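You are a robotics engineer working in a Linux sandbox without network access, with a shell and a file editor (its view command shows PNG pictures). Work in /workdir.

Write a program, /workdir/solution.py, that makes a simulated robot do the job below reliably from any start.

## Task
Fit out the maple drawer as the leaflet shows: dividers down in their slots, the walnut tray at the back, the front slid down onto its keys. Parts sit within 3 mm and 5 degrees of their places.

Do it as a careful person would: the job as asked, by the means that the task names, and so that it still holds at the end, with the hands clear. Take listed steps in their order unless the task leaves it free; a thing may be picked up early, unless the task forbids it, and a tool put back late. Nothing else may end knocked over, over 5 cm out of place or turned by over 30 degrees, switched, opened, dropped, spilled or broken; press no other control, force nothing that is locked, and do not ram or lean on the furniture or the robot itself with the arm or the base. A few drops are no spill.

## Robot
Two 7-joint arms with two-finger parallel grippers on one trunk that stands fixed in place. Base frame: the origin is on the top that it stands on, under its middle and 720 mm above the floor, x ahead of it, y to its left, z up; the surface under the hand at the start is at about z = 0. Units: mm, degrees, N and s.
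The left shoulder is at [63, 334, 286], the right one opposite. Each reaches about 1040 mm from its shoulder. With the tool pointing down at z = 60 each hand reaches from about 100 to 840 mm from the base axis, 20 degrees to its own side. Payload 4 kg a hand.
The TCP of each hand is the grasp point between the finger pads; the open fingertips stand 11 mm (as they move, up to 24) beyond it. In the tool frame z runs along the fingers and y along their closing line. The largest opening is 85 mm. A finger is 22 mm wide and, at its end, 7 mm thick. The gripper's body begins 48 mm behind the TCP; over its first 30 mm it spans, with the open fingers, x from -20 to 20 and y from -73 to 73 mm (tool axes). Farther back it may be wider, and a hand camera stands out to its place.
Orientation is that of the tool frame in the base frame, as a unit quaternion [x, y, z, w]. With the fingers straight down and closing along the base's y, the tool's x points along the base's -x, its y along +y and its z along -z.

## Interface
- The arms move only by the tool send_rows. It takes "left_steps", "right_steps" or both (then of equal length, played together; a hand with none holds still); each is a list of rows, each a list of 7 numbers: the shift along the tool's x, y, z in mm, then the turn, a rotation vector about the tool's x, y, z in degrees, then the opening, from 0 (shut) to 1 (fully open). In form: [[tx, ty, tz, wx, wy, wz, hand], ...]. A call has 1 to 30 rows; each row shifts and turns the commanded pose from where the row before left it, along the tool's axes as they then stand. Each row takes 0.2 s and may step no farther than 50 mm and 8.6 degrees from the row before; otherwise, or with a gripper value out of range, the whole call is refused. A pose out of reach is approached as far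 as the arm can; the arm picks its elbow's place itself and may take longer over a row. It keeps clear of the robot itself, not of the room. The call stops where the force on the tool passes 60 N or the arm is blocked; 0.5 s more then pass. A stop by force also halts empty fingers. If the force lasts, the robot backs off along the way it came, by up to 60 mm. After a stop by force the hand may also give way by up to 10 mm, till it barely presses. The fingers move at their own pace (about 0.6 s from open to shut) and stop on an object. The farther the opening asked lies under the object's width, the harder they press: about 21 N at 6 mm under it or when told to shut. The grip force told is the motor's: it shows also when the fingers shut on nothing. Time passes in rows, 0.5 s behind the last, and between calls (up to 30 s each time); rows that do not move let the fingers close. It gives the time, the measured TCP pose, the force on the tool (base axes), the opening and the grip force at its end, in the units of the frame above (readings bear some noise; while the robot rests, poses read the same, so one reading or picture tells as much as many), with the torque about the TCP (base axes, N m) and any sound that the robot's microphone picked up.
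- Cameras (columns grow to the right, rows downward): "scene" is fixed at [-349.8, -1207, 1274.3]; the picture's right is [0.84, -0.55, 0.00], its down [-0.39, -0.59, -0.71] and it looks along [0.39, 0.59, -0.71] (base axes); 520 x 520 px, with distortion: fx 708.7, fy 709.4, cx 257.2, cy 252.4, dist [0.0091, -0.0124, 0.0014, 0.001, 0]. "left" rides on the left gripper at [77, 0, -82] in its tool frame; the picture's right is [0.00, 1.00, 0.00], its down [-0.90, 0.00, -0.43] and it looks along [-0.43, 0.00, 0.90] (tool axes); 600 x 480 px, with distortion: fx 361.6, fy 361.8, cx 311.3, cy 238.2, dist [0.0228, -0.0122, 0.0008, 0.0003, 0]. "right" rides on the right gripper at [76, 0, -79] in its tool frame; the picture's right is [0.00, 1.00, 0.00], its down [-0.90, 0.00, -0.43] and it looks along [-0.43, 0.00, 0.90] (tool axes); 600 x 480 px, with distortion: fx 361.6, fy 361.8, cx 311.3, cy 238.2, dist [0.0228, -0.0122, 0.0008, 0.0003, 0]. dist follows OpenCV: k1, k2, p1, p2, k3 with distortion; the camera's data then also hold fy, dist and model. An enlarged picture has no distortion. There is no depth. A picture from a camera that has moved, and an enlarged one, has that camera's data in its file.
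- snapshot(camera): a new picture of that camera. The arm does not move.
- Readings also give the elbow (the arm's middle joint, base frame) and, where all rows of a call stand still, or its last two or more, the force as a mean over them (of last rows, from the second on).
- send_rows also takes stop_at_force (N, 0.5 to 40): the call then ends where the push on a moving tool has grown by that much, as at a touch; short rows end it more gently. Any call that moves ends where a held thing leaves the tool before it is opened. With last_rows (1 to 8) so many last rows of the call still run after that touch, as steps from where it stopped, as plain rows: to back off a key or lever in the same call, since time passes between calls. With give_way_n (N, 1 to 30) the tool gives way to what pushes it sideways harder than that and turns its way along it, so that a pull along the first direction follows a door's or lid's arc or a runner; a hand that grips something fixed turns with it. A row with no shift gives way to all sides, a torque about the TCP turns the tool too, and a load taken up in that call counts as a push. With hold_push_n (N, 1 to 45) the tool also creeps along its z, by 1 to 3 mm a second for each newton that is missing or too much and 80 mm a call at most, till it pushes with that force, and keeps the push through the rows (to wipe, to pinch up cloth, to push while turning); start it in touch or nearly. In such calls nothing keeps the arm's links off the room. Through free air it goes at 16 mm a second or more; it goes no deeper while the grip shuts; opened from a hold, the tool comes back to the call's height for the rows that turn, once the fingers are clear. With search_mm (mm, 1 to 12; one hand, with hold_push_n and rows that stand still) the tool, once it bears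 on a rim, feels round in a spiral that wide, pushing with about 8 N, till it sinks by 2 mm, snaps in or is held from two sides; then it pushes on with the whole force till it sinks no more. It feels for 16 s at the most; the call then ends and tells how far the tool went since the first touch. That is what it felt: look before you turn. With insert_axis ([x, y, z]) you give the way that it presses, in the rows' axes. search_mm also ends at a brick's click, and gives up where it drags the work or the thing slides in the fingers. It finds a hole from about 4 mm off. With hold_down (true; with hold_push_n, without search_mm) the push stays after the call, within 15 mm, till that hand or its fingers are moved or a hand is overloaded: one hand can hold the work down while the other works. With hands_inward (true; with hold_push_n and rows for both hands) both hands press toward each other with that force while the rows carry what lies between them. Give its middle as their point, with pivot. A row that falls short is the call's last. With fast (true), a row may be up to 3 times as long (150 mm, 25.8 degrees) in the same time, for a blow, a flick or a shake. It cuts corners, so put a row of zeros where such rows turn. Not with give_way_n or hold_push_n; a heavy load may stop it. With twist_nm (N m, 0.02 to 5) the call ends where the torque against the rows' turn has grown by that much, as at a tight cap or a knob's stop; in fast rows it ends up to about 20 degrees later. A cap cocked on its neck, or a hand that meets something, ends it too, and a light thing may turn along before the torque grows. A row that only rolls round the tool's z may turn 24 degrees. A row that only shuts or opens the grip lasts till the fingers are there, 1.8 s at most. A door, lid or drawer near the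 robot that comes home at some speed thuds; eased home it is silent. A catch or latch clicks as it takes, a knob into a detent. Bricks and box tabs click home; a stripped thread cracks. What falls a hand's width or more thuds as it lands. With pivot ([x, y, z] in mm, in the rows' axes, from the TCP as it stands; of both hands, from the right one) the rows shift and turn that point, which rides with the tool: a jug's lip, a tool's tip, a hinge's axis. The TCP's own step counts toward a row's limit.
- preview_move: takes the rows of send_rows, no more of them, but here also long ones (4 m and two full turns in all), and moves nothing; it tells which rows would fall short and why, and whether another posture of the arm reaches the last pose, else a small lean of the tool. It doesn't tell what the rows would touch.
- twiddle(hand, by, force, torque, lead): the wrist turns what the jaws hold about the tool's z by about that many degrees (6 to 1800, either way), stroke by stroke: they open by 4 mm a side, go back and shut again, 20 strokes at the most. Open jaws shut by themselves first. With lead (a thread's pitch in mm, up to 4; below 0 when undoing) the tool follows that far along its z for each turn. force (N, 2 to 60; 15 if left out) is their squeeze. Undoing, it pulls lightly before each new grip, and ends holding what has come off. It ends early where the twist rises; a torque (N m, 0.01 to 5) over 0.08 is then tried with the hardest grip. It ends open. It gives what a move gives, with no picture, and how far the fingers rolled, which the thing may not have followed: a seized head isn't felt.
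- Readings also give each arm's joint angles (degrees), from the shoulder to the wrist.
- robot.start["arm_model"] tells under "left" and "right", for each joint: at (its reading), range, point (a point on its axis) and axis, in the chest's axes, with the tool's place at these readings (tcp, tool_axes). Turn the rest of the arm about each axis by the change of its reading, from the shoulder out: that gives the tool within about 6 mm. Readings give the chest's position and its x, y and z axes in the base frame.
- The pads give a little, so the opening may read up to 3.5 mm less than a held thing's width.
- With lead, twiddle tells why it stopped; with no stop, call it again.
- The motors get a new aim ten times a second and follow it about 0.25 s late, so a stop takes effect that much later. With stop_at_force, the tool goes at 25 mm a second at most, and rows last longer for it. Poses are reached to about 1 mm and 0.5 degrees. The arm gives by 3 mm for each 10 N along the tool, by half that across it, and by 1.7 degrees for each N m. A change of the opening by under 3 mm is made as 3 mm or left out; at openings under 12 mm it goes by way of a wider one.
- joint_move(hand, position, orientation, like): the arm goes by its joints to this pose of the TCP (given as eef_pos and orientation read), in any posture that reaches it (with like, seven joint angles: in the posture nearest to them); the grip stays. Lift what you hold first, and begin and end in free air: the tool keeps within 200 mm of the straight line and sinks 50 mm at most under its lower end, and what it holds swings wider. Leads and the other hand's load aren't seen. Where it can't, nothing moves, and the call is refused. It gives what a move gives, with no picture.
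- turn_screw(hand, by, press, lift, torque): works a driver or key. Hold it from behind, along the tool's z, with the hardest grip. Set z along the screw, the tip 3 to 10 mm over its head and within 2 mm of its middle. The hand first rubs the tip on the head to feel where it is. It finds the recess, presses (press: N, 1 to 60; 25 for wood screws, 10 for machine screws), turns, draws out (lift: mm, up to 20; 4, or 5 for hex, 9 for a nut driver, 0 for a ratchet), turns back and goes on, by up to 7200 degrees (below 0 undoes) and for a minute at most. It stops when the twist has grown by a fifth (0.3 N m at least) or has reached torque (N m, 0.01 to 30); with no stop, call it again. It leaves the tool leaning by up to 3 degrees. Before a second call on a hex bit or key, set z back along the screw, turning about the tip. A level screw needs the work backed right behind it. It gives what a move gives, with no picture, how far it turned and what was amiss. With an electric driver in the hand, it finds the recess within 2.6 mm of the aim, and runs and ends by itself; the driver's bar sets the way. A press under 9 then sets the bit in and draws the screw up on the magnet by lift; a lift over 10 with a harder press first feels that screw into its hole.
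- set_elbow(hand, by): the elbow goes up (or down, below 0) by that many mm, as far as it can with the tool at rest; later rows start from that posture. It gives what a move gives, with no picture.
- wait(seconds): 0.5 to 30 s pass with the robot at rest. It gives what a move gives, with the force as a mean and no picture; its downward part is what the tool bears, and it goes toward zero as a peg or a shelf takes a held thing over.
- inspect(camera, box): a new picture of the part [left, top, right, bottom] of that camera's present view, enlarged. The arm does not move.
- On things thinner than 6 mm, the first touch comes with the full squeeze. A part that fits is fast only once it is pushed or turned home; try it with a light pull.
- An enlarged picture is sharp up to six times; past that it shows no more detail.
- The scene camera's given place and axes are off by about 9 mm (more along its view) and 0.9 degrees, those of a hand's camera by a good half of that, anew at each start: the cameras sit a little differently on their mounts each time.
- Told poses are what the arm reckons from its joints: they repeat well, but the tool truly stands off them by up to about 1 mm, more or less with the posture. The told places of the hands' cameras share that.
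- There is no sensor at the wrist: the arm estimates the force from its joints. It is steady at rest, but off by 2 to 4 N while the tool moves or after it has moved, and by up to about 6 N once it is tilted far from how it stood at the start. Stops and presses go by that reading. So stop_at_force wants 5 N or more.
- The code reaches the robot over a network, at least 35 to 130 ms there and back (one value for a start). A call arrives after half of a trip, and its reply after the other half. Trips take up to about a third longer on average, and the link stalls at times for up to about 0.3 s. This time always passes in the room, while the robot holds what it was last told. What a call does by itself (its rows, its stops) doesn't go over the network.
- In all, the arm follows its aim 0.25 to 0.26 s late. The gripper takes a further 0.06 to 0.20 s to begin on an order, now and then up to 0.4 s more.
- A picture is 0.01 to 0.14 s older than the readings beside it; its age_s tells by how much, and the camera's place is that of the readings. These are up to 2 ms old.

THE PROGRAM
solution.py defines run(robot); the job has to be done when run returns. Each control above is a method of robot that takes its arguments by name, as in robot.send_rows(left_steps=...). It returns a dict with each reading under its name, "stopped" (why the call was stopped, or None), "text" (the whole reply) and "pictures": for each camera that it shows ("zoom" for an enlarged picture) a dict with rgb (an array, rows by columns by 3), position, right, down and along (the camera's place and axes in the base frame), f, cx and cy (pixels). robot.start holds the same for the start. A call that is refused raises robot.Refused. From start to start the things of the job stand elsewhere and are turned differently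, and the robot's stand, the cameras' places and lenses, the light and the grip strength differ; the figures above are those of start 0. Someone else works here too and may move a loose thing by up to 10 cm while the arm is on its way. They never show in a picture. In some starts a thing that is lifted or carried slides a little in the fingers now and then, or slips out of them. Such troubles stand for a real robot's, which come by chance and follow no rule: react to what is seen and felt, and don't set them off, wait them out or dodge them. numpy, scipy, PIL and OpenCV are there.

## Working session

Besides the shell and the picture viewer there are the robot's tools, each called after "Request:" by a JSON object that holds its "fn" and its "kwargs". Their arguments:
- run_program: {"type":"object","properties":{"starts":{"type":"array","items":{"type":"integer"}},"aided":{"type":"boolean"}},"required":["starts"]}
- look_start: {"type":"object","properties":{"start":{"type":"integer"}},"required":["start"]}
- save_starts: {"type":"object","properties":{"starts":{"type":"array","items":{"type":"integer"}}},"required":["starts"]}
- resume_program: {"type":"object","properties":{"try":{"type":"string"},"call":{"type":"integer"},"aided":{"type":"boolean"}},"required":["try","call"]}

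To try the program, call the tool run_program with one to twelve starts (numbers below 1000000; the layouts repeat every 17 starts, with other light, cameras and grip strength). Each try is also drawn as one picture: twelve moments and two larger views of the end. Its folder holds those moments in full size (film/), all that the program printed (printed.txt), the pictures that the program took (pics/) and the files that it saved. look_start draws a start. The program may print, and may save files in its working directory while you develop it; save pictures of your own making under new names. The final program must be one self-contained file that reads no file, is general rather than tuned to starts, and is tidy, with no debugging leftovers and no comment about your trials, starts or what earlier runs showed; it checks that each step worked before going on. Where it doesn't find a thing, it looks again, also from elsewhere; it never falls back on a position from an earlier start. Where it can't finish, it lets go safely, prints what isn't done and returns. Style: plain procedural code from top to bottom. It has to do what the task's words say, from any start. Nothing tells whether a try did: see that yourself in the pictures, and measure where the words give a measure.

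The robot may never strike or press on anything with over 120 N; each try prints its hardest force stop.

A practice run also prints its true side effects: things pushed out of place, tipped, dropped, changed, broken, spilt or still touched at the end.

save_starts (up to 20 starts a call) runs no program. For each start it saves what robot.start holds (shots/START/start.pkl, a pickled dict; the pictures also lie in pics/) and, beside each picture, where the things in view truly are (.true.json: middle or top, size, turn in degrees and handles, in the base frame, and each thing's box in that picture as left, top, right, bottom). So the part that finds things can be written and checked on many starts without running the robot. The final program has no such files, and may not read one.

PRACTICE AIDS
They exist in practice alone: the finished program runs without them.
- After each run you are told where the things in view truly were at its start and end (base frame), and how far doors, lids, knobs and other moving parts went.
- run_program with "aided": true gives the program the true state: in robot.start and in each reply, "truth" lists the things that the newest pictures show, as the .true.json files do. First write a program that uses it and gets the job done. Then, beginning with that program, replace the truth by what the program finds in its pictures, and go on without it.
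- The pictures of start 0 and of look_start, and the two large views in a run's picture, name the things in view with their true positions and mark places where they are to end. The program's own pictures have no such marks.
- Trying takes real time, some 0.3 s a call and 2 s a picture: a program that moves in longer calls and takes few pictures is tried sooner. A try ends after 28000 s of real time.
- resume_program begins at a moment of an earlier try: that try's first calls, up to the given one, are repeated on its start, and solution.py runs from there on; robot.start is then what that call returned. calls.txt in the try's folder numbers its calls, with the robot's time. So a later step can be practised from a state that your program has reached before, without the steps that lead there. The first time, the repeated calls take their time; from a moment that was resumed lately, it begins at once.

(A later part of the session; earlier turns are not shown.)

```bash
cd /workdir; cat src/f_job.py; cat dev/wrap.py dev/build.py dev/brief.sh
```

```text
# ---------------------------------------------------------------- the job

# How far above its seat a part meets the mouth of a slot, a notch or a key.
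MOUTHS = {'long': (77,), 'cross': (77, 20), 'middle': (40, 20), 'side': (77, 40, 20),
          'tray': (37,), 'slat': (28,), 'front': (70,)}
# The front is let go before the inner finger meets the box, and pushed the rest of the way.
STOP_SHORT = {'front': 13}
FRONT_SEAT = shift(0, -133.5, 21)
TRAY_SEAT = shift(0, 59.8, -4)


def drag(job, thing, way):
    """Take the box or the tray by a wall, and slide it along on what bears it."""
    place, (length, width, _), wall = place_of(thing), thing.shape.size, 12 if thing is job.box else 8
    hand = free_hand(job, place[:3, 3] - 150 * way / norm(way))
    others = obstacles(job) + [LEAFLET]
    poses = [place @ shift(rz=side) @ shift(along, (wall - (length if side % 180 else width)) / 2, tip(wall) - 16, rz=turn) @ DOWN
             for side in range(0, 360, 90) for along in (0, -33, 33) for turn in (0, 180)]
    grip = min(poses, key=lambda pose: strain(hand, pose) + posture(hand, pose).turn / 50
               + norm(np.cross(pose[:3, 3] - place[:3, 3], way / norm(way))) / 10
               + 20 * max(0, 2 - clearance(carry(pose, gripper_outline(wall + 14)), others)))
    hand.opening = wall + 14
    travel(job, hand, shift(z=110) @ grip)
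    if still_there(job, [look(job, hand)], thing):
        grip = place_of(thing) @ inv(place) @ grip
        move(job, hand, shift(z=25) @ grip)
        if move(job, hand, grip, stop_at_force=12):
            set_fingers(job, hand, 0)
            move(job, hand, shift(*way) @ grip, 3, 2, stop_at_force=25)
            put(thing, shift(*(measured(job, hand) - grip)[:2, 3]) @ place_of(thing))
        let_go(job, hand, thing, wall + 14)
    spot = job.box.pose[:3, 3]
    travel(job, hand, within_reach(hand, view_pose(spot, bearing(hand, spot) + 180, 340)))
    views = [look(job, hand)]
    if not still_there(job, views, job.box):
        find_box(job, hand)
    elif thing is not job.box:
        refit(job, views, thing, (3, 5, 1, 0, 0, 1), (3, 5, 0.5, 0.1, 0.1, 1))


def make_room(job):
    """Slide the box a little if the hand would not fit between it and a rack, or the front not before it."""
    box = job.box
    waiting = [t for t in job.things if t.parent is None and not t.lost and t is not box]
    racked = [t for t in waiting if t.shape.size[1] == 6 and abs(t.pose[2, 3] - 6 - t.shape.size[2]) < 3 and t.pose[2, 2] > 0.99]
    fingers = [carry(t.pose @ shift(z=tip(6) - 14) @ DOWN, gripper_outline(15)[:-60]) for t in racked]
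    fingers = np.vstack(fingers + [[(0, 0, 999)]])
    front = carry(box.pose @ FRONT_SEAT, [(x, y, -100) for x in np.linspace(-155, 155, 32) for y in (-13, 8)])
    walls = carry(box.pose, block_shape([((-150, -131, -80), (150, 125, -70))], 10).points)
    solids = [(t.shape.blocks, t.pose) for t in waiting] + job.racks + [LEAFLET]

    def shortfall(way):
        rooms = (clearance(fingers - way, [(box.shape.blocks, box.pose)]), clearance(front + way, job.racks))
        return sum(max(0, 2.5 - room) for room in rooms) + max(0, -clearance(walls + way, solids)) / 3

    if shortfall(np.zeros(3)) > 1:
        ways = [length * np.array([np.cos(a), np.sin(a), 0]) for length in range(4, 45, 4) for a in np.radians(range(0, 360, 30))]
        way = min(ways, key=lambda way: norm(way) + 20 * shortfall(way))
        log('room', shortfall(np.zeros(3)), way, shortfall(way)) #dev
        if shortfall(way) < shortfall(np.zeros(3)) - 1:
            drag(job, box, way * (1 + 3 / norm(way)))


def line_up(job, hand, thing, parent):
    """See in one picture how the part sits in the hand and where the box stands. Tells whether that is found."""
    views = [look(job, hand)]
    true_held(job, views[-1], thing) #dev
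    if thing.width == 6:
        refit(job, views, thing, (0, 1, 0, 0, 0, 0.5), (0.03, 1, 0.03, 0.02, 0.02, 0.5))
    if not still_there(job, views, job.box):
        return False
    if parent is not job.box:
        refit(job, views, parent, (3, 5, 1, 0, 0, 1), (3, 5, 0.5, 0.1, 0.1, 1))
    return True


def sway(kind, row, height):
    """A small to and fro of a part at this height over its seat; it keeps off a wall till it is past its rim."""
    side, along, twist = np.sin(2 * np.pi * row / np.array([8, 10, 13]))
    x, y = 1.1 * along, 1.2 * side
    if kind == 'front':
        return shift(1.8 * along, 1.3 + 0.6 * side)
    if kind == 'side':
        x += np.interp(height, (10, 16, 24, 30, 66, 73), (0, 0.7, 0.7, 0, 0, -1))
    if kind == 'tray':
        y = np.interp(height, (22, 32), (0.5, -2.5)) + 0.4 * side
    return shift(x, y, rz=np.degrees(1.44 * twist / SHAPES[kind].size[0]))


def lower(job, hand, thing, goal):
    """Let a part down, swaying all the while and slowly at each mouth. Gives the height left above its seat."""
    mouths, end = MOUTHS[thing.kind], STOP_SHORT.get(thing.kind, -1.5)
    heights = [mouths[0] + 4]
    while heights[-1] > end:
        heights.append(max(end, heights[-1] - (0.33 if any(abs(heights[-1] - mouth) < 4 for mouth in mouths) else 1.5)))
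    facing = shift(rz=0 if goal[:3, 1] @ job.box.pose[:3, 1] > 0 or thing.kind != 'tray' else 180)
    poses = []
    for row, z in enumerate(heights + [end] * 2):
        aside = numbers(facing @ sway(thing.kind, row, z) @ facing) * min(1, (z - end) / 6)
        poses.append(goal @ shift(z=z) @ shift(*aside) @ inv(thing.pose))
    follow(job, hand, poses, stop_at_force=12)
    log('LOWERED', 1, numbers(inv(goal) @ measured(job, hand) @ thing.pose), told(job, hand, 'ft_force')) #dev
    return (inv(goal) @ measured(job, hand) @ thing.pose)[2, 3] - end


def insert(job, hand, thing, parent, seats):
    """Carry a part over its seat, line it up and let it down. Gives the seat where it was let go, if it was."""
    entry, aside = MOUTHS[thing.kind][0], -6 * (thing.kind == 'front')
    seat = min(seats, key=lambda seat: seat_cost(job, hand, thing, inv(thing.pose), thing.width, parent, seat))

    def over(height, y=aside):
        return place_of(parent) @ seat @ shift(0, y, height) @ inv(thing.pose)

    hover = 110 + thing.shape.size[2] - (place_of(parent) @ seat)[2, 3]
    if not travel(job, hand, over(hover)):
        job.jams += 2
    if not holding(job, hand, thing) or job.reply['stopped'] or not line_up(job, hand, thing, parent):
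        return None
    before = thing.pose
    if not watch(job, hand, thing, parent) and job.jams:
        job.jams += 2
        return None
    slide = numbers(inv(before) @ thing.pose)
    if norm(slide[3:]) > 30:
        return None
    if job.jams and abs(slide[4]) > 3:
        job.bias = np.clip(job.bias + 0.6 * np.sign(slide[4]), -1.5, 1.5)
    goal = place_of(parent) @ seat
    move(job, hand, over(hover))
    move(job, hand, over(entry + 7), 5, 2, stop_at_force=12)
    if not holding(job, hand, thing) or not line_up(job, hand, thing, parent):
        return None
    moved = numbers(inv(goal) @ place_of(parent) @ seat)
    log('moved', moved) #dev
    across = moved * [0, 1, 0, 0, 0, 1] * (thing.width == 6)
    if norm(moved[:3]) < 5 and lower(job, hand, thing, goal @ shift(*across) @ shift(job.bias)) < 7.5:
        if not holding(job, hand, thing):
            return None
        let_go(job, hand, thing, thing.width + 7)
        return seat
    job.jams += 1
    if holding(job, hand, thing):
        move(job, hand, shift(z=hover - (inv(goal) @ place_of(thing))[2, 3]) @ hand.pose, 5, stop_at_force=25)
        holding(job, hand, thing)
    return None


def push_home(job, hand, place):
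    """Push a part down with the shut fingertips on the middle of its top."""
    set_fingers(job, hand, 0)
    pose = min([place @ shift(z=tip(0), rz=turn) @ DOWN for turn in (0, 180)], key=lambda pose: norm(pose - hand.pose))
    move(job, hand, shift(z=25) @ pose)
    move(job, hand, shift(z=-6) @ pose, 3, 2, stop_at_force=18)
    log('pushed', numbers(inv(pose) @ measured(job, hand)), told(job, hand, 'ft_force')) #dev
    move(job, hand, shift(z=40) @ pose, 15)


def look_at_seat(job, hand, thing, parent, seat):
    """Look at a part that was let go from both sides; it is lost if it doesn't show near its seat."""
    thing.pose, views = place_of(parent) @ seat, []
    above = shift(z=40 + 0.35 * thing.shape.size[0]) @ hand.pose
    for side in (-60, 60):
        move(job, hand, within_reach(hand, above @ shift(y=side)), rest=2)
        views.append(look(job, hand))
    still_there(job, views, job.box)
    if parent is not job.box:
        refit(job, views, parent, (2, 2, 1, 0, 0, 0.5), (3, 3, 0.7, 0.2, 0.2, 1))
    thing.pose = place_of(parent) @ seat
    thing.lost = refit(job, views, thing, (1, 1, 4, 0, 3, 0.5), (1, 1, 5, 0.5, 3, 0.5)) < GOOD_SCORE


def seat_taken(thing, parent, seats):
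    """The seat that a part is in, if any. It can stand too high, but not too low."""
    corners = corners_of(thing.shape.blocks)
    for seat in seats:
        gaps = carry(inv(place_of(parent) @ seat) @ place_of(thing), corners) - corners
        if np.abs(gaps[:, :2]).max() < 3 and -4 < gaps[:, 2].mean() < 2.2 and gaps[:, 2].max() < 3.5:
            return seat
    return None


def fit_part(job, thing, parent, seats):
    """Bring a part into one of the seats, whatever befalls it on the way."""
    job.failed, job.jams, job.bias = [], 0, 0
    for _ in range(20):
        hand = next((hand for hand in job.hands if thing.parent is hand), None)
        if job.box.lost:
            find_box(job, hand or free_hand(job, job.box.pose[:3, 3]))
            make_room(job)
        elif hand is None and any(t.lost for t in job.things):
            search(job, thing if thing.lost else next(t for t in job.things if t.lost))
        elif hand is None:
            seat = seat_taken(thing, parent, seats)
            if seat is not None:
                thing.parent, thing.pose, thing.seated = parent, seat, True
                return
            plan = choose_grip(job, job.hands, thing, parent, seats)
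            if plan is None:
                raise RuntimeError(f'a {thing.kind} part lies where the fingers have no room')
            park(job, plan.hand.other)
            thing.lost = not (pick(job, thing, plan) and lift(job, plan.hand, thing))
            tried(job, thing) #dev
        elif job.jams > 3:
            set_down(job, hand, thing)
        elif min(seat_cost(job, hand, thing, inv(thing.pose), thing.width, parent, seat) for seat in seats) > 60 or not by_top(thing):
            hand_over(job, thing, parent, seats)
        else:
            park(job, hand.other)
            seat = insert(job, hand, thing, parent, seats)
            if seat is not None:
                if thing.kind in STOP_SHORT:
                    push_home(job, hand, place_of(parent) @ seat)
                look_at_seat(job, hand, thing, parent, seat)
    raise RuntimeError(f'a {thing.kind} part does not go into its place')


def by_top(thing):
    """Whether a part is held by its faces, from its top and near its middle."""
    grip = inv(thing.pose)
    return abs(grip[1, 1]) > 0.9 and grip[2, 2] < -0.4 and abs(carry(grip, [0, 0, 20])[0]) < min(48, thing.shape.size[0] / 4 + 6)


def both_ways(seat):
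    return [seat, seat @ HALF_TURN]


# The leaflet's steps: the part, what it goes into, and the seats that it may take.
STEPS = ([('long', 'box', [shift(x, 0, -37, rz=90)]) for x in (-46, 46)]
         + [('cross', 'box', both_ways(shift(0, y, -37))) for y in (64, 12)]
         + [('middle', 'box', both_ways(shift(0, -70, -37)))]
         + [('side', 'box', [shift(92.3, -40, -37), shift(-92.3, -40, -37, rz=180)])] * 2
         + [('tray', 'box', both_ways(TRAY_SEAT))]
         + [('slat', 'tray', [seat for x in (-65.8, 0, 65.8) for seat in both_ways(shift(x, rz=90))])] * 3
         + [('front', 'box', [FRONT_SEAT])])


def assemble(job):
    for kind, into, seats in STEPS[sum(t.seated for t in job.things):]:
        log('=====', kind); checkpoint(job) #dev
        thing = next(t for t in job.things if t.kind == kind and not t.seated)
        parent = next(t for t in job.things if t.kind == into)
        taken = [t.pose[:3, 3] for t in job.things if t.parent is parent]
        make_room(job)
        fit_part(job, thing, parent, [seat for seat in seats if all(norm(seat[:3, 3] - spot) > 20 for spot in taken)])
        if into == 'tray' and parent.pose[1, 3] < TRAY_SEAT[1, 3] - 1.5:
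            log('room tray', numbers(parent.pose)) #dev
            drag(job, parent, job.box.pose[:3, 1] * (TRAY_SEAT[1, 3] + 0.7 - parent.pose[1, 3]))


def run(robot):
    left, right = new_hand('left', 1), new_hand('right', -1)
    left.other, right.other = right, left
    job = SimpleNamespace(robot=robot, reply=robot.start, hands=[left, right], things=[], racks=[], failed=[], jams=0, bias=0)
    job.box = new_thing(job, 'box', shift(350, 0, 85), lost=True)
    for hand in job.hands:
        hand.pose = measured(job, hand)
        if 'STATE' not in globals(): #dev
         unwind(job, hand)
    job = resumed(job) #dev
    try:
        if not job.racks: #dev
         take_stock(job)
        assemble(job)
    except (RuntimeError, robot.Refused) as trouble:
        print(f'Stopped: {trouble}. Not fitted:', ', '.join(step[0] for step in STEPS[sum(t.seated for t in job.things):]))
        log(traceback.format_exc()) #dev
    for hand in job.hands:
        for thing in job.things:
            if thing.parent is hand:
                set_down(job, hand, thing)
        park(job, hand)


# ======== development wrapper (not part of the final program)
import os, pickle, traceback, time, base64, zlib
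np.set_printoptions(precision=2, suppress=True, linewidth=220, legacy='1.25')
DEV = SimpleNamespace(n=0, calls=[], job=None, file=None, notes=[], points={}, drop=False, rng=np.random.default_rng(globals().get('SEED', 0)), dropped=[])
def log(*a):
    if DEV.file is None: DEV.file = open('log.txt', 'w')
    print(f'[{DEV.n}]', *[round(float(x), 2) if isinstance(x, (float, np.floating)) else x for x in a], file=DEV.file, flush=True)
def _bare(job): return SimpleNamespace(**{k: v for k, v in vars(job).items() if k not in ('robot', 'reply')})
def checkpoint(job): DEV.points[DEV.n] = pickle.dumps(_bare(job))
def resumed(job):
    if 'STATE' in globals():
        old = pickle.loads(zlib.decompress(base64.b64decode(STATE))); old.robot = job.robot; DEV.n = STATE_CALL
        for t in old.things: t.shape = SHAPES[t.kind]
        old.racks = [(RACKS[k].blocks, p) for k, (b, p) in zip((1, 0), old.racks)]
        old.reply = job.robot.wait(seconds=0.5); job = old
    DEV.job = job
    if 'prepare' in globals(): prepare(job)
    return job
def note(view, hand): view.n = DEV.n; view.mount = hand.mount
def show(view, items, tag='', sc=1.5):
    im = np.clip(view.image**2-8, 0, 255).astype(np.uint8)[:, :, ::-1]
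    im = cv2.resize(im, None, fx=sc, fy=sc, interpolation=cv2.INTER_CUBIC)
    for shape, pose, *o in items:
        pts, _ = in_sight(view, shape, pose, o[0] if o else ())
        for u in pixels(view, carry(inv(view.eye)@pose, pts)):
            cv2.circle(im, tuple(int(round(v*16)) for v in (u+.5)*sc-.5), 14, (255, 0, 0), -1, cv2.LINE_AA, 4)
    cv2.putText(im, f'{view.n} {tag}', (5, 25), 0, .8, (0, 0, 255), 2)
    cv2.imwrite(f'fit{view.n:03d}{tag}.jpg', im)
def _true(kind, near, back=1):
    ts = [t for c in DEV.calls[-back:] if isinstance(c[2], dict) for t in c[2].get('truth', []) if kind in t['name']]
    return min(ts, key=lambda t: norm(np.array(t['centre'])-near)) if ts else None
def _mid(thing, P):
    b = thing.shape.blocks.reshape(-1, 3); return carry(P, (b.min(0)+b.max(0))/2)
def true_held(job, view, thing):
    P = place_of(thing); mid = _mid(thing, P); t = _true(thing.kind, mid)
    if t:
        d = (np.array(t['centre'])-mid)@P[:3, :3]
        log('TRUE' + ('SLIP' if norm(d) > 3 or t['tilt'] > 1 else ''), d.round(1), 'tilt', t['tilt'])
def searched(job, views, thing, spot, pose, score):
    mid = _mid(thing, pose); ts = {tuple(t['centre']): t for c in DEV.calls[-9:] if isinstance(c[2], dict) for t in c[2].get('truth', []) if thing.kind in t['name']}
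    known = [middle_of(t) for t in job.things if t.kind == thing.kind and t is not thing]
    ts = [t for c, t in ts.items() if all(norm(np.array(c)-k) > 5 for k in known)]
    if ts: log('LIES', ts[0]['centre'], ts[0]['yaw'], 'tilt', ts[0]['tilt'], 'found', mid.round(), 'tilt', round(np.degrees(np.arccos(pose[2, 2]))), 'OK' if norm(mid-ts[0]['centre']) < 3.5 else 'WRONG')
    slim = [(v.n, v.eye, v.blockers) for v in views]
    DEV.notes.append(('search', slim, thing.kind, spot, pose, score, ts, pickle.dumps(_bare(job))))
    show(views[1], [(thing.shape, pose, obstacles(job))], 'search')
def watched(job, view, hand, thing):
    P = place_of(thing); t = _true(thing.kind, _mid(thing, P))
    DEV.notes.append(('watch', [(view.n, view.eye, view.blockers)], thing.kind, hand.name, P, told(job, hand, 'opening'), [t] if t else [], pickle.dumps(_bare(job))))
def tried(job, thing):
    if thing.kind in globals().get('DROPS', ()) and not thing.lost and not any(thing is t for t in DEV.dropped):
        DEV.drop = True; DEV.dropped.append(thing)
def _slim(r):
    r = dict(r)
    if r.get('pictures'): r['pictures'] = {k: {a: (cv2.imencode('.png', b)[1] if a == 'rgb' else b) for a, b in p.items()} for k, p in r['pictures'].items()}
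    return r
class _Spy:
    def __init__(s, robot):
        s._r = robot; s.start = robot.start; s.Refused = robot.Refused; DEV.calls.append(('start', {}, _slim(robot.start)))
    def __getattr__(s, name):
        def call(**kw):
            if name == 'send_rows' and DEV.drop:
                key = next(k for k in kw if k.endswith('_steps')); rows = [list(r) for r in kw[key]]
                if rows[0][6] == 0 and len(rows) > 8:
                    DEV.drop = False; k = int(DEV.rng.integers(3, len(rows)-3)); rows = rows[:k+5]
                    for r in rows[k:k+3]: r[6] = 0.6
                    rows += [[0]*7]*2
                    r = dict(call(**{key: rows[:30]})); r['stopped'] = 'forced drop'
                    if r[key[:-5]+'opening'] > 2: r = dict(call(**{key: [[0]*7]*2})); r['stopped'] = 'forced drop'
                    return r
            DEV.n += 1
            try: r = getattr(s._r, name)(**kw)
            except s.Refused as e:
                log('REFUSED', name, e); DEV.calls.append((name, kw, str(e))); raise
            DEV.calls.append((name, kw, dict(_slim(r), n=DEV.n)))
            if r.get('heard'): log('SOUND', r['heard'])
            return r
        return call
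_run = run
def run(robot):
    t0 = time.time()
    try: _run(_Spy(robot))
    except SystemExit: pass
    except Exception:
        log(traceback.format_exc()); print(traceback.format_exc()[-300:])
    log('END', round(time.time()-t0), 's real')
    pickle.dump(DEV.calls, open('calls.pkl', 'wb')); pickle.dump((DEV.notes, DEV.points), open('notes.pkl', 'wb'))
# usage: build.py [final] [extra.py] [NAME=python-expr] [resume=runs/xxx:call]
import sys,glob,pickle,base64,zlib
src=''.join(open(f).read() for f in sorted(glob.glob('/workdir/src/[a-z]_*.py')))
if 'final' in sys.argv:
    src=''.join(l for l in src.splitlines(True) if not l.rstrip().endswith('#dev')).replace('         take_stock','        take_stock').replace('         unwind(job, hand)\n    try','        unwind(job, hand)\n    try')
else:
    for a in sys.argv[1:]:
        if a.startswith('resume='):
            d,n=a[7:].split(':'); pts=pickle.load(open(d+'/notes.pkl','rb'))[1]
            if int(n) not in pts: sys.exit(f'checkpoints: {sorted(pts)}')
            src+=f'\nSTATE={base64.b64encode(zlib.compress(pts[int(n)]))!r}\nSTATE_CALL={n}\n'
        elif '=' in a: src+='\n'+a+'\n'
        else: src+='\n'+open(a).read()
    src+=open('/workdir/dev/wrap.py').read()
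compile(src,'solution.py','exec')
open('/workdir/solution.py','w').write(src); print(len(src.splitlines()),'lines')
#!/bin/bash
# one line per step, plus whatever is unusual
for d in "$@"; do echo "## $d"; python3 - "$d" <<'P'
import sys,re
out=''
for l in open(sys.argv[1]+'/log.txt'):
    l=re.sub(r'\s+',' ',l.strip()); w=l.split(' ')
    if len(w)<2: continue
    if w[1]=='=====': out+='\n'+w[0]+w[2]+':'
    elif w[1]=='LOWERED': out+=' L'+str(round(float(re.findall(r'-?\d+\.?\d*',l.split('[')[2])[2])))
    elif w[1]=='grip': out+=' '+w[3][0]+('' if w[4]=='fit' else '(UNFIT)')
    elif w[1]=='TRUESLIP': out+=' '+' '.join(w[1:])
    elif w[1] in('DROPPED','BOX','room','hold','REFUSED','SOUND','END'): out+=' <'+l[:70]+'>'
    elif w[1]=='LIES': out+=' <'+l+'>' if out or 'WRONG' in l else ''
    elif w[1]=='SEARCH': out+=f' S{w[3]}' if out else ''
    elif w[1]=='STOP' and 'changed by as' not in l: out+=' <'+l[:110]+'>'
    elif 'Error' in w[0]: out+=' <'+l[:90]+'>'
print(out.strip()[:2600].replace('\n',' | '))
P
done
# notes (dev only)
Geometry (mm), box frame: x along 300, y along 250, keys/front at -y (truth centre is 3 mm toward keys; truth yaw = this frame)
box 300x250x85 wall 12 floor 8; slots 7 wide 4 deep, no lead-in; long slots x=+-46; side slots y=-40 (CORRECTED) (side div), 12, 64 (cross)
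```

```bash
cd /workdir; python3 dev/build.py
```

```text
1482 lines
```

Request:
{"fn": "run_program", "kwargs": {"starts": [10,15,8,16], "aided": true}}

```text
start 10: the program ran to its end; ended at 981 s after 415 calls; force stops 0; side effects: none; picture: runs/019_start10/film.png
truly, at the start (base frame, mm): maple drawer box middle [359.0, -57.0, 43.0], turned -88.0 degrees; long divider middle [355.0, 150.0, 26.0], turned 0.0 degrees; long divider middle [355.0, 240.0, 26.0], turned 0.0 degrees; cross divider middle [355.0, 195.0, 26.0], turned 0.0 degrees; cross divider middle [355.0, 285.0, 26.0], turned 0.0 degrees; side divider middle [240.0, -415.0, 26.0], turned -90.0 degrees; side divider middle [326.0, -415.0, 26.0], turned -90.0 degrees; middle divider middle [283.0, -415.0, 26.0], turned -90.0 degrees; walnut top tray middle [355.0, -291.0, 17.0], turned 2.0 degrees; walnut slat middle [369.0, -415.0, 20.0], turned -90.0 degrees; walnut slat middle [412.0, -415.0, 20.0], turned -90.0 degrees; walnut slat middle [455.0, -415.0, 20.0], turned -90.0 degrees; sage drawer front middle [482.0, 484.0, 53.0], turned 161.0 degrees; drawer leaflet middle [641.0, -68.0, 133.0], turned -82.0 degrees
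truly, at the end (base frame, mm): maple drawer box middle [359.0, -57.0, 43.0], turned -88.0 degrees; long divider middle [360.0, -11.0, 28.0], turned 2.0 degrees; long divider middle [364.0, -103.0, 28.0], turned 2.0 degrees; cross divider middle [374.0, -57.0, 28.0], turned -88.0 degrees; side divider middle [318.0, 34.0, 28.0], turned 93.0 degrees; side divider middle [325.0, -151.0, 28.0], turned -88.0 degrees; middle divider middle [292.0, -60.0, 28.0], turned 92.0 degrees; walnut top tray middle [422.0, -55.0, 65.0], turned -88.0 degrees; walnut slat middle [425.0, -120.0, 67.0], turned -178.0 degrees; walnut slat middle [422.0, -54.0, 67.0], turned -178.0 degrees; walnut slat middle [420.0, 11.0, 67.0], turned -178.0 degrees; sage drawer front middle [216.0, -63.0, 53.0], turned -88.0 degrees

start 15: the program ran to its end; ended at 891 s after 390 calls; force stops 0; side effects: none; picture: runs/019_start15/film.png
truly, at the start (base frame, mm): maple drawer box middle [408.0, -10.0, 43.0], turned -93.0 degrees; long divider middle [355.0, 200.0, 26.0], turned 0.0 degrees; long divider middle [355.0, 290.0, 26.0], turned 0.0 degrees; cross divider middle [355.0, 245.0, 26.0], turned 0.0 degrees; cross divider middle [355.0, 335.0, 26.0], turned 0.0 degrees; side divider middle [240.0, -365.0, 26.0], turned -90.0 degrees; side divider middle [326.0, -365.0, 26.0], turned -90.0 degrees; middle divider middle [283.0, -365.0, 26.0], turned -90.0 degrees; walnut top tray middle [379.0, -236.0, 17.0], turned 2.0 degrees; walnut slat middle [369.0, -365.0, 20.0], turned -90.0 degrees; walnut slat middle [412.0, -365.0, 20.0], turned -90.0 degrees; walnut slat middle [455.0, -365.0, 20.0], turned -90.0 degrees; sage drawer front middle [422.0, 505.0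, 53.0], turned 161.0 degrees; drawer leaflet middle [677.0, -10.0, 133.0], turned -90.0 degrees
truly, at the end (base frame, mm): maple drawer box middle [410.0, -9.0, 43.0], turned -92.0 degrees; long divider middle [415.0, 36.0, 28.0], turned -2.0 degrees; long divider middle [411.0, -56.0, 28.0], turned -2.0 degrees; cross divider middle [425.0, -10.0, 28.0], turned -92.0 degrees; side divider middle [370.0, -101.0, 28.0], turned -92.0 degrees; side divider middle [376.0, 84.0, 28.0], turned 88.0 degrees; middle divider middle [343.0, -7.0, 28.0], turned -92.0 degrees; walnut top tray middle [473.0, -13.0, 65.0], turned -92.0 degrees; walnut slat middle [471.0, -79.0, 67.0], turned 178.0 degrees; walnut slat middle [474.0, -13.0, 67.0], turned 178.0 degrees; walnut slat middle [476.0, 53.0, 67.0], turned 178.0 degrees; sage drawer front middle [268.0, -4.0, 53.0], turned -92.0 degrees

start 8: the program ran to its end; ended at 1067 s after 450 calls; force stops 0; side effects: none; picture: runs/019_start8/film.png
truly, at the start (base frame, mm): maple drawer box middle [366.0, -30.0, 43.0], turned -86.0 degrees; long divider middle [355.0, 150.0, 26.0], turned 0.0 degrees; long divider middle [355.0, 240.0, 26.0], turned 0.0 degrees; cross divider middle [355.0, 195.0, 26.0], turned 0.0 degrees; cross divider middle [355.0, 285.0, 26.0], turned 0.0 degrees; side divider middle [240.0, -415.0, 26.0], turned -90.0 degrees; side divider middle [326.0, -415.0, 26.0], turned -90.0 degrees; middle divider middle [283.0, -415.0, 26.0], turned -90.0 degrees; walnut top tray middle [409.0, -285.0, 17.0], turned -3.0 degrees; walnut slat middle [369.0, -415.0, 20.0], turned -90.0 degrees; walnut slat middle [412.0, -415.0, 20.0], turned -90.0 degrees; walnut slat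 middle [455.0, -415.0, 20.0], turned -90.0 degrees; sage drawer front middle [355.0, 363.0, 59.0], turned 180.0 degrees; drawer leaflet middle [657.0, 41.0, 133.0], turned -84.0 degrees
truly, at the end (base frame, mm): maple drawer box middle [368.0, -47.0, 43.0], turned -86.0 degrees; long divider middle [368.0, -1.0, 28.0], turned 4.0 degrees; long divider middle [374.0, -93.0, 28.0], turned 4.0 degrees; cross divider middle [383.0, -46.0, 28.0], turned -86.0 degrees; side divider middle [325.0, 43.0, 28.0], turned 94.0 degrees; side divider middle [337.0, -142.0, 28.0], turned -86.0 degrees; middle divider middle [301.0, -52.0, 28.0], turned 94.0 degrees; walnut top tray middle [429.0, -43.0, 65.0], turned -87.0 degrees; walnut slat middle [434.0, -108.0, 67.0], turned -177.0 degrees; walnut slat middle [430.0, -42.0, 67.0], turned -177.0 degrees; walnut slat middle [426.0, 23.0, 67.0], turned -176.0 degrees; sage drawer front middle [226.0, -56.0, 53.0], turned -86.0 degrees

start 16: the program ran to its end; ended at 1048 s after 436 calls; force stops 0; side effects: none; picture: runs/019_start16/film.png
truly, at the start (base frame, mm): maple drawer box middle [365.0, -31.0, 43.0], turned -95.0 degrees; long divider middle [355.0, 150.0, 26.0], turned 0.0 degrees; long divider middle [355.0, 240.0, 26.0], turned 0.0 degrees; cross divider middle [355.0, 195.0, 26.0], turned 0.0 degrees; cross divider middle [355.0, 285.0, 26.0], turned 0.0 degrees; side divider middle [240.0, -415.0, 26.0], turned -90.0 degrees; side divider middle [326.0, -415.0, 26.0], turned -90.0 degrees; middle divider middle [283.0, -415.0, 26.0], turned -90.0 degrees; walnut top tray middle [316.0, -288.0, 17.0], turned -4.0 degrees; walnut slat middle [369.0, -415.0, 20.0],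 turned -90.0 degrees; walnut slat middle [412.0, -415.0, 20.0], turned -90.0 degrees; walnut slat middle [455.0, -415.0, 20.0], turned -90.0 degrees; sage drawer front middle [355.0, 364.0, 59.0], turned -180.0 degrees; drawer leaflet middle [652.0, -51.0, 133.0], turned -85.0 degrees
truly, at the end (base frame, mm): maple drawer box middle [396.0, -50.0, 43.0], turned -94.0 degrees; long divider middle [402.0, -4.0, 28.0], turned -4.0 degrees; long divider middle [395.0, -96.0, 28.0], turned -4.0 degrees; cross divider middle [411.0, -51.0, 28.0], turned 86.0 degrees; side divider middle [365.0, 45.0, 28.0], turned 87.0 degrees; side divider middle [353.0, -140.0, 28.0], turned -94.0 degrees; middle divider middle [329.0, -45.0, 28.0], turned 86.0 degrees; walnut top tray middle [458.0, -54.0, 65.0], turned -94.0 degrees; walnut slat middle [454.0, -119.0, 67.0], turned 176.0 degrees; walnut slat middle [459.0, -54.0, 67.0], turned 177.0 degrees; walnut slat middle [463.0, 12.0, 67.0], turned 176.0 degrees; sage drawer front middle [253.0, -41.0, 53.0], turned -94.0 degrees
```

```bash
cd /workdir; dev/brief.sh runs/019_*; grep -h -E "anchor|SLIDE|moved|TRUE" runs/019_start15/log.txt | cut -c1-150 | head -70
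```

```text
## runs/019_start10
[66]long: l L0 | [90]long: r L0 | [117]cross: l L0 | [149]cross: l L0 | [175]middle: r L0 | [206]side: r L0 | [240]side: r L1 | [268]tray: r L0 | [295]slat: r L0 | [323]slat: r <[324] STOP ['left hand out of reach, approached as far as the arm can: row 17 (row 17: joint 6, 7 at its end (> L0 | [351]slat: r L-1 | [377]front: l L14 <[415] END 928 s real>
## runs/019_start15
[55]long: l L0 | [79]long: r L0 | [108]cross: r TRUESLIP [ 3.2 -0.7 0.3] tilt 0 L0 | [135]cross: l L0 | [164]middle: l L1 | [189]side: l TRUESLIP [0.1 2.7 0.5] tilt 2 L1 | [219]side: r L0 | [249]tray: l L0 | [276]slat: r L0 | [304]slat: r L0 | [328]slat: r L1 | [352]front: l TRUESLIP [2. 1. 2.4] tilt 0 L13 <[390] END 848 s real>
## runs/019_start16
[55]long: <[55] room 8.47 [ -0. -16. 0.] 0.0> <[67] BOX again 0.69 [-0.51 31.28 0.51 0.12 0. 0.2 ]> l L0 | [91]long: r L0 | [118]cross: l TRUESLIP [ 1.3 1.2 -2.7] tilt 0 L0 | [146]cross: r <[160] SOUND thud> <[160] STOP stopped in row 8 (right hand): the held thing left the tool; the commanded []> <[160] DROPPED cross [372.01 174.46 181.14]> S0.7 <[176] LIES [356.0, 202.0, 21.0] -14.0 tilt 90 found [355. 203. 21.] tilt 90 OK> l(UNFIT) <[182] hold out -11.74 [373.57 -12.07 235.54 38.56 6.51 13.25]> r L0 | [216]middle: r L0 | [242]side: r TRUESLIP [-0.6 0.5 -5.3] tilt 0 L1 | [269]side: r L0 | [297]tray: r L0 | [324]slat: r L0 | [351]slat: r L0 | [378]slat: r L1 | [402]front: l TRUESLIP [ 1.1 1.1 -3.1] tilt 0 L14 <[436] END 992 s real>
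## runs/019_start8
[58]long: <[58] room 8.49 [ -0. -16. 0.] 0.0> l TRUESLIP [ 0. 1.1 -6. ] tilt 0 L0 | [92]long: r L0 | [117]cross: l <[125] SOUND thud> <[125] STOP stopped in row 8 (left hand): the held thing left the tool; the commanded p []> <[125] DROPPED cross [386.76 98.73 172.23]> S0.67 <[135] LIES [381.0, 162.0, 21.0] -10.0 tilt 90 found [381. 161. 21.] tilt 89 OK> l(UNFIT) <[141] hold out -11.91 [366.49 -11.8 235.76 -8.42 -53.65 156.4 ]> r <[149] hold out -11.7 [ 376.23 -13.14 233.73 -13.37 61.66 -142.56]> r L0 | [181]cross: l L0 | [208]middle: r L0 | [237]side: r L0 | [265]side: r L0 | [293]tray: r <[294] STOP ["left hand out of reach, approached as far as the arm can: row 16 (row 16: the arm would meet the > TRUESLIP [ 0.1 1.5 -4.8] tilt 1 TRUESLIP [0.7 2.1 2.5] tilt 0 L0 | [319]slat: r TRUESLIP [ 1.2 0. -8.5] tilt 1 L0 | [345]slat: r L1 | [372]slat: r <[380] STOP stopped in row 5 (right hand): the held thing left the tool; the commanded []> <[380] DROPPED slat [ 455.46 -407.82 160.1 ]> S0.4 <[393] LIES [455.0, -413.0, 20.0] -90.0 tilt 0 found [ 456. -413. 18.] tilt 1 OK> r L1 | [416]front: l TRUESLIP [-0.9 0.3 -4.2] tilt 1 L13 <[450] END 1019 s real>
[63] TRUE [ 2.1  0.4 -0. ] tilt 0
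[65] anchor 0.66 [ 1.88  0.87 -0.76] [-0.05  1.   -0.  ]
[67] anchor 0.6 [ 2.11  1.67 -1.05] [0.45 0.89 0.  ]
[67] SLIDE 0.55 [-0.21  0.76 -0.68 -0.    0.09 -0.1 ] [0.55 0.43 0.42 0.42]
[70] TRUE [2.  0.  0.3] tilt 0
[70] moved [-0.1   0.13  0.18 -0.01  0.06  0.02]
[92] TRUE [ 0.6 -0.   0.5] tilt 0
[94] anchor 0.66 [-2.3  -1.49  1.61] [ 0.05 -1.    0.  ]
[96] anchor 0.68 [-2.72 -0.99  1.16] [-0.46 -0.89  0.  ]
[96] SLIDE 0.56 [ 0.1  -0.78 -1.52 -0.   -0.16  0.04] [0.56 0.46 0.44 0.43]
[99] TRUE [0.5 0.8 1.9] tilt 0
[99] moved [-0.1  -0.16 -0.11 -0.06  0.04 -0.04]
[118] TRUESLIP [ 3.2 -0.7  0.3] tilt 0
[120] anchor 0.62 [-2.82 -1.96  1.53] [ 0.84  0.54 -0.  ]
[122] anchor 0.74 [-3.27 -1.16  1.09] [ 0.95 -0.3  -0.  ]
[122] SLIDE 0.62 [ 2.59  0.34 -1.7   0.   -0.2  -0.09] [0.62 0.62 0.56 0.56]
[125] TRUE [ 0.4 -0.   1.4] tilt 0
[125] moved [ 0.13 -0.22  0.33  0.04 -0.    0.  ]
[147] TRUE [-0.4  1.6  0.4] tilt 0
[149] anchor 0.66 [ 1.03  0.94 -1.39] [-0.89  0.46  0.  ]
[151] anchor 0.7 [ 1.93  0.06 -0.84] [-0.92 -0.39  0.  ]
[151] SLIDE 0.66 [-0.59 -0.06 -0.42  0.08  0.24 -0.08] [0.66 0.66 0.61 0.61]
[154] TRUE [0.7 2.7 0.6] tilt 0
[154] moved [-0.14  0.03 -0.01 -0.03 -0.01 -0.  ]
[173] TRUE [0.1 2.  2. ] tilt 1
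[175] anchor 0.69 [ 0.93  1.07 -1.32] [-0.84 -0.55 -0.  ]
[177] anchor 0.69 [ 1.53  1.5  -1.27] [-0.96  0.29 -0.  ]
[177] SLIDE 0.55 [-0.29  0.16  1.45  0.    0.53  0.36] [0.55 0.55 0.31 0.31]
[180] TRUE [ 0.1  2.6 -0.2] tilt 1
[180] moved [-0.  0.  0. -0.  0. -0.]
[198] TRUE [0.7 2.3 0.9] tilt 0
[202] anchor 0.66 [ 0.86  1.02 -0.55] [-0.8  0.6  0. ]
[206] anchor 0.7 [ 0.8  -0.17 -1.08] [-0.84 -0.55 -0.  ]
[206] SLIDE 0.58 [-0.37  0.14  1.29  0.   -0.44 -0.13] [0.58 0.46 0.44 0.55]
[209] TRUESLIP [0.1 2.7 0.5] tilt 2
[209] moved [ 0.17 -0.04  0.19  0.    0.03  0.04]
[232] TRUE [-0.7  0.1  1.5] tilt 0
[234] anchor 0.67 [-1.43 -2.31  1.17] [-0.73 -0.68 -0.  ]
[236] anchor 0.65 [-3.59 -1.76  0.74] [-0.89  0.45 -0.  ]
[236] SLIDE 0.58 [0.07 0.09 0.9  0.   0.27 0.06] [0.57 0.44 0.42 0.56]
[239] TRUE [-0.7 -0.2  0.1] tilt 0
[239] moved [-0.02  0.03 -0.21 -0.09 -0.01  0.02]
[261] TRUE [-0.8  2.3  0.5] tilt 0
[263] anchor 0.56 [-1.61 -0.05  0.12] [-0.88  0.47 -0.  ]
[265] anchor 0.65 [-0.73  0.01  0.21] [-0.93 -0.38 -0.  ]
[265] SLIDE 0.36 [-0.53  2.12 -1.02 -0.33  0.11  0.03] [0.54]
[268] TRUE [0.1 0.1 1. ] tilt 0
[268] moved [ 0. -0.  0.  0. -0. -0.]
[289] TRUE [0.5 0.8 2. ] tilt 0
[291] anchor 0.5 [-2.79 -1.59  1.74] [-0.03  1.    0.  ]
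[293] anchor 0.63 [-2.5  -1.38  1.72] [-0.53  0.85  0.  ]
[293] SLIDE 0.52 [ 0.33  0.54  0.18  0.05  0.49 -0.38] [0.51]
[296] TRUE [-0.  -0.4  1.9] tilt 0
[296] moved [ 0.99  0.03  0.    0.02  0.03 -0.15]
[313] TRUE [0.2 0.8 1.8] tilt 1
[315] anchor 0.46 [-2.83 -2.23  2.13] [-0.03  1.   -0.01]
[317] anchor 0.59 [-1.89 -3.07  0.93] [-0.52  0.85 -0.  ]
[317] SLIDE 0.49 [ 0.11 -0.04  0.47  0.09  0.15 -0.24] [0.48]
[320] TRUE [0.1 0.5 1.7] tilt 0
[320] moved [-0.03  0.19  0.26 -0.04  0.06 -0.01]
[337] TRUE [-0.6  0.2  2.3] tilt 0
[339] anchor 0.43 [-2.39 -2.14  1.54] [-0.04  1.   -0.  ]
[341] anchor 0.61 [-1.53 -3.86 -0.03] [-0.67  0.74 -0.  ]
[341] SLIDE 0.56 [-0.07  0.54  1.3   0.01  0.17 -0.25] [0.54]
[344] TRUE [ 0.1 -0.6  1. ] tilt 0
[344] moved [-0.19  0.14 -0.13  0.04 -0.02  0.02]
[366] TRUE [-0.8  2.1 -0.5] tilt 0
[368] anchor 0.58 [-0.38 -0.31 -0.21] [-0.85 -0.53  0.  ]
[370] anchor 0.69 [-0.5   1.03 -0.53] [-0.95  0.31 -0.  ]
[370] SLIDE 0.44 [-2.7   1.24 -2.41  0.01 -0.07  0.01] [0.46 0.41]
```

View /workdir/runs/019_start8/film.png

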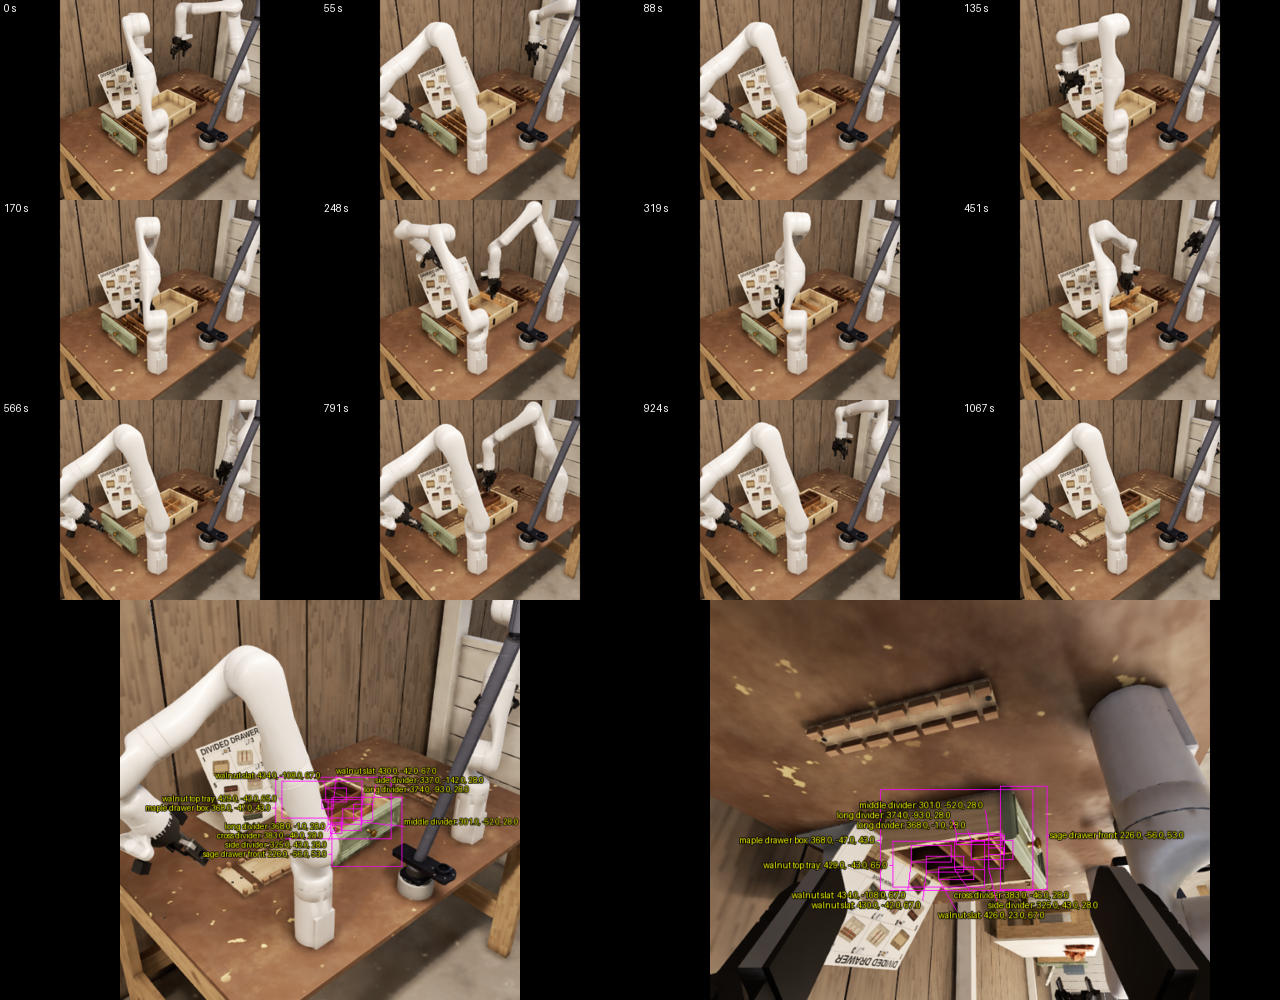

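```bash
cd /workdir; cp -r src /tmp/src_v3; python3 dev/build.py final; grep -n -E "log\(|show\(|note\(|#dev|resumed|STATE" solution.py; tail -25 solution.py; ls runs/019_start8 | head -20; head -5 runs/019_start8/calls.txt | cut -c1-200
```

```text
1359 lines
        taken = [t.pose[:3, 3] for t in job.things if t.parent is parent]
        make_room(job)
        fit_part(job, thing, parent, [seat for seat in seats if all(norm(seat[:3, 3] - spot) > 20 for spot in taken)])
        if into == 'tray' and parent.pose[1, 3] < TRAY_SEAT[1, 3] - 1.5:
            drag(job, parent, job.box.pose[:3, 1] * (TRAY_SEAT[1, 3] + 0.7 - parent.pose[1, 3]))


def run(robot):
    left, right = new_hand('left', 1), new_hand('right', -1)
    left.other, right.other = right, left
    job = SimpleNamespace(robot=robot, reply=robot.start, hands=[left, right], things=[], racks=[], failed=[], jams=0, bias=0)
    job.box = new_thing(job, 'box', shift(350, 0, 85), lost=True)
    for hand in job.hands:
        hand.pose = measured(job, hand)
        unwind(job, hand)
    try:
        take_stock(job)
        assemble(job)
    except (RuntimeError, robot.Refused) as trouble:
        print(f'Stopped: {trouble}. Not fitted:', ', '.join(step[0] for step in STEPS[sum(t.seated for t in job.things):]))
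    for hand in job.hands:
        for thing in job.things:
            if thing.parent is hand:
                set_down(job, hand, thing)
        park(job, hand)
calls.pkl
calls.txt
film
film.png
fit030tray.jpg
fit058front.jpg
fit060box.jpg
fit068box.jpg
fit070long.jpg
fit076box.jpg
fit076long.jpg
fit078obs.jpg
fit080obs.jpg
fit083box.jpg
fit083long.jpg
fit092box.jpg
fit092long.jpg
fit095long.jpg
fit101box.jpg
fit101long.jpg
1 4.0 s joint_move
2 10.6 s send_rows
3 14.2 s send_rows
4 21.1 s send_rows
5 21.9 s send_rows
```

Request:
{"fn": "run_program", "kwargs": {"starts": [102,105,111]}}

```text
start 102: the program ran to its end; ended at 1162 s after 453 calls; force stops 0; side effects: none; picture: runs/020_start102/film.png
truly, at the start (base frame, mm): maple drawer box middle [384.0, -163.0, 43.0], turned 172.0 degrees; long divider middle [355.0, 50.0, 26.0], turned 0.0 degrees; long divider middle [355.0, 140.0, 26.0], turned 0.0 degrees; cross divider middle [355.0, 95.0, 26.0], turned 0.0 degrees; cross divider middle [355.0, 185.0, 26.0], turned 0.0 degrees; side divider middle [240.0, -515.0, 26.0], turned -90.0 degrees; side divider middle [326.0, -515.0, 26.0], turned -90.0 degrees; middle divider middle [283.0, -515.0, 26.0], turned -90.0 degrees; walnut top tray middle [303.0, -389.0, 17.0], turned 4.0 degrees; walnut slat middle [369.0, -515.0, 20.0], turned -90.0 degrees; walnut slat middle [412.0, -515.0, 20.0], turned -90.0 degrees; walnut slat middle [455.0, -515.0, 20.0], turned -90.0 degrees; sage drawer front middle [355.0, 263.0, 59.0], turned 180.0 degrees; drawer leaflet middle [674.0, -150.0, 133.0], turned -90.0 degrees
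truly, at the end (base frame, mm): maple drawer box middle [385.0, -165.0, 43.0], turned 172.0 degrees; long divider middle [430.0, -174.0, 28.0], turned -98.0 degrees; long divider middle [339.0, -161.0, 28.0], turned -98.0 degrees; cross divider middle [383.0, -180.0, 28.0], turned 172.0 degrees; side divider middle [482.0, -141.0, 28.0], turned -8.0 degrees; side divider middle [299.0, -115.0, 28.0], turned 172.0 degrees; middle divider middle [395.0, -98.0, 28.0], turned 172.0 degrees; walnut top tray middle [377.0, -226.0, 65.0], turned 171.0 degrees; walnut slat middle [311.0, -215.0, 67.0], turned -99.0 degrees; walnut slat middle [376.0, -225.0, 67.0], turned -99.0 degrees; walnut slat middle [442.0, -236.0, 67.0], turned -99.0 degrees; sage drawer front middle [405.0, -24.0, 53.0], turned 172.0 degrees

start 105: the program ran to its end; ended at 1096 s after 433 calls; force stops 0; side effects: none; picture: runs/020_start105/film.png
truly, at the start (base frame, mm): maple drawer box middle [396.0, -41.0, 43.0], turned -94.0 degrees; long divider middle [355.0, 150.0, 26.0], turned 0.0 degrees; long divider middle [355.0, 240.0, 26.0], turned 0.0 degrees; cross divider middle [355.0, 195.0, 26.0], turned 0.0 degrees; cross divider middle [355.0, 285.0, 26.0], turned 0.0 degrees; side divider middle [240.0, -415.0, 26.0], turned -90.0 degrees; side divider middle [326.0, -415.0, 26.0], turned -90.0 degrees; middle divider middle [283.0, -415.0, 26.0], turned -90.0 degrees; walnut top tray middle [374.0, -291.0, 17.0], turned -2.0 degrees; walnut slat middle [369.0, -415.0, 20.0], turned -90.0 degrees; walnut slat middle [412.0, -415.0, 20.0], turned -90.0 degrees; walnut slat middle [455.0, -415.0, 20.0], turned -90.0 degrees; sage drawer front middle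 [389.0, 447.0, 53.0], turned -165.0 degrees; drawer leaflet middle [661.0, -96.0, 133.0], turned -87.0 degrees
truly, at the end (base frame, mm): maple drawer box middle [393.0, -48.0, 43.0], turned -94.0 degrees; long divider middle [399.0, -2.0, 28.0], turned -4.0 degrees; long divider middle [393.0, -94.0, 28.0], turned -4.0 degrees; cross divider middle [408.0, -49.0, 28.0], turned -94.0 degrees; side divider middle [363.0, 47.0, 28.0], turned 86.0 degrees; side divider middle [350.0, -138.0, 28.0], turned -94.0 degrees; middle divider middle [326.0, -44.0, 28.0], turned 86.0 degrees; walnut top tray middle [456.0, -52.0, 65.0], turned -94.0 degrees; walnut slat middle [452.0, -118.0, 67.0], turned 176.0 degrees; walnut slat middle [456.0, -52.0, 67.0], turned 176.0 degrees; walnut slat middle [460.0, -241.0, 14.0], turned -142.0 degrees; sage drawer front middle [389.0, 447.0, 53.0], turned -165.0 degrees
Stopped: a slat part lies where the fingers have no room. Not fitted: slat, front

start 111: the program ran to its end; ended at 1156 s after 480 calls; force stops 0; side effects: none; picture: runs/020_start111/film.png
truly, at the start (base frame, mm): maple drawer box middle [328.0, 47.0, 43.0], turned 0.0 degrees; long divider middle [355.0, 200.0, 26.0], turned 0.0 degrees; long divider middle [355.0, 290.0, 26.0], turned 0.0 degrees; cross divider middle [355.0, 245.0, 26.0], turned 0.0 degrees; cross divider middle [355.0, 335.0, 26.0], turned 0.0 degrees; side divider middle [240.0, -365.0, 26.0], turned -90.0 degrees; side divider middle [326.0, -365.0, 26.0], turned -90.0 degrees; middle divider middle [283.0, -365.0, 26.0], turned -90.0 degrees; walnut top tray middle [300.0, -193.0, 17.0], turned -7.0 degrees; walnut slat middle [369.0, -365.0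, 20.0], turned -90.0 degrees; walnut slat middle [412.0, -365.0, 20.0], turned -90.0 degrees; walnut slat middle [455.0, -365.0, 20.0], turned -90.0 degrees; sage drawer front middle [355.0, 414.0, 59.0], turned -180.0 degrees; drawer leaflet middle [657.0, 121.0, 133.0], turned -89.0 degrees
truly, at the end (base frame, mm): maple drawer box middle [327.0, 27.0, 43.0], turned 0.0 degrees; long divider middle [281.0, 30.0, 28.0], turned 90.0 degrees; long divider middle [374.0, 30.0, 28.0], turned 90.0 degrees; cross divider middle [327.0, 42.0, 28.0], turned 0.0 degrees; side divider middle [420.0, -9.0, 28.0], turned 0.0 degrees; side divider middle [235.0, -10.0, 28.0], turned 180.0 degrees; middle divider middle [327.0, -40.0, 28.0], turned 0.0 degrees; walnut top tray middle [329.0, 91.0, 65.0], turned 180.0 degrees; walnut slat middle [262.0, 91.0, 67.0], turned -90.0 degrees; walnut slat middle [329.0, 90.0, 67.0], turned -90.0 degrees; walnut slat middle [395.0, 91.0, 67.0], turned -90.0 degrees; sage drawer front middle [327.0, -115.0, 53.0], turned 0.0 degrees
```

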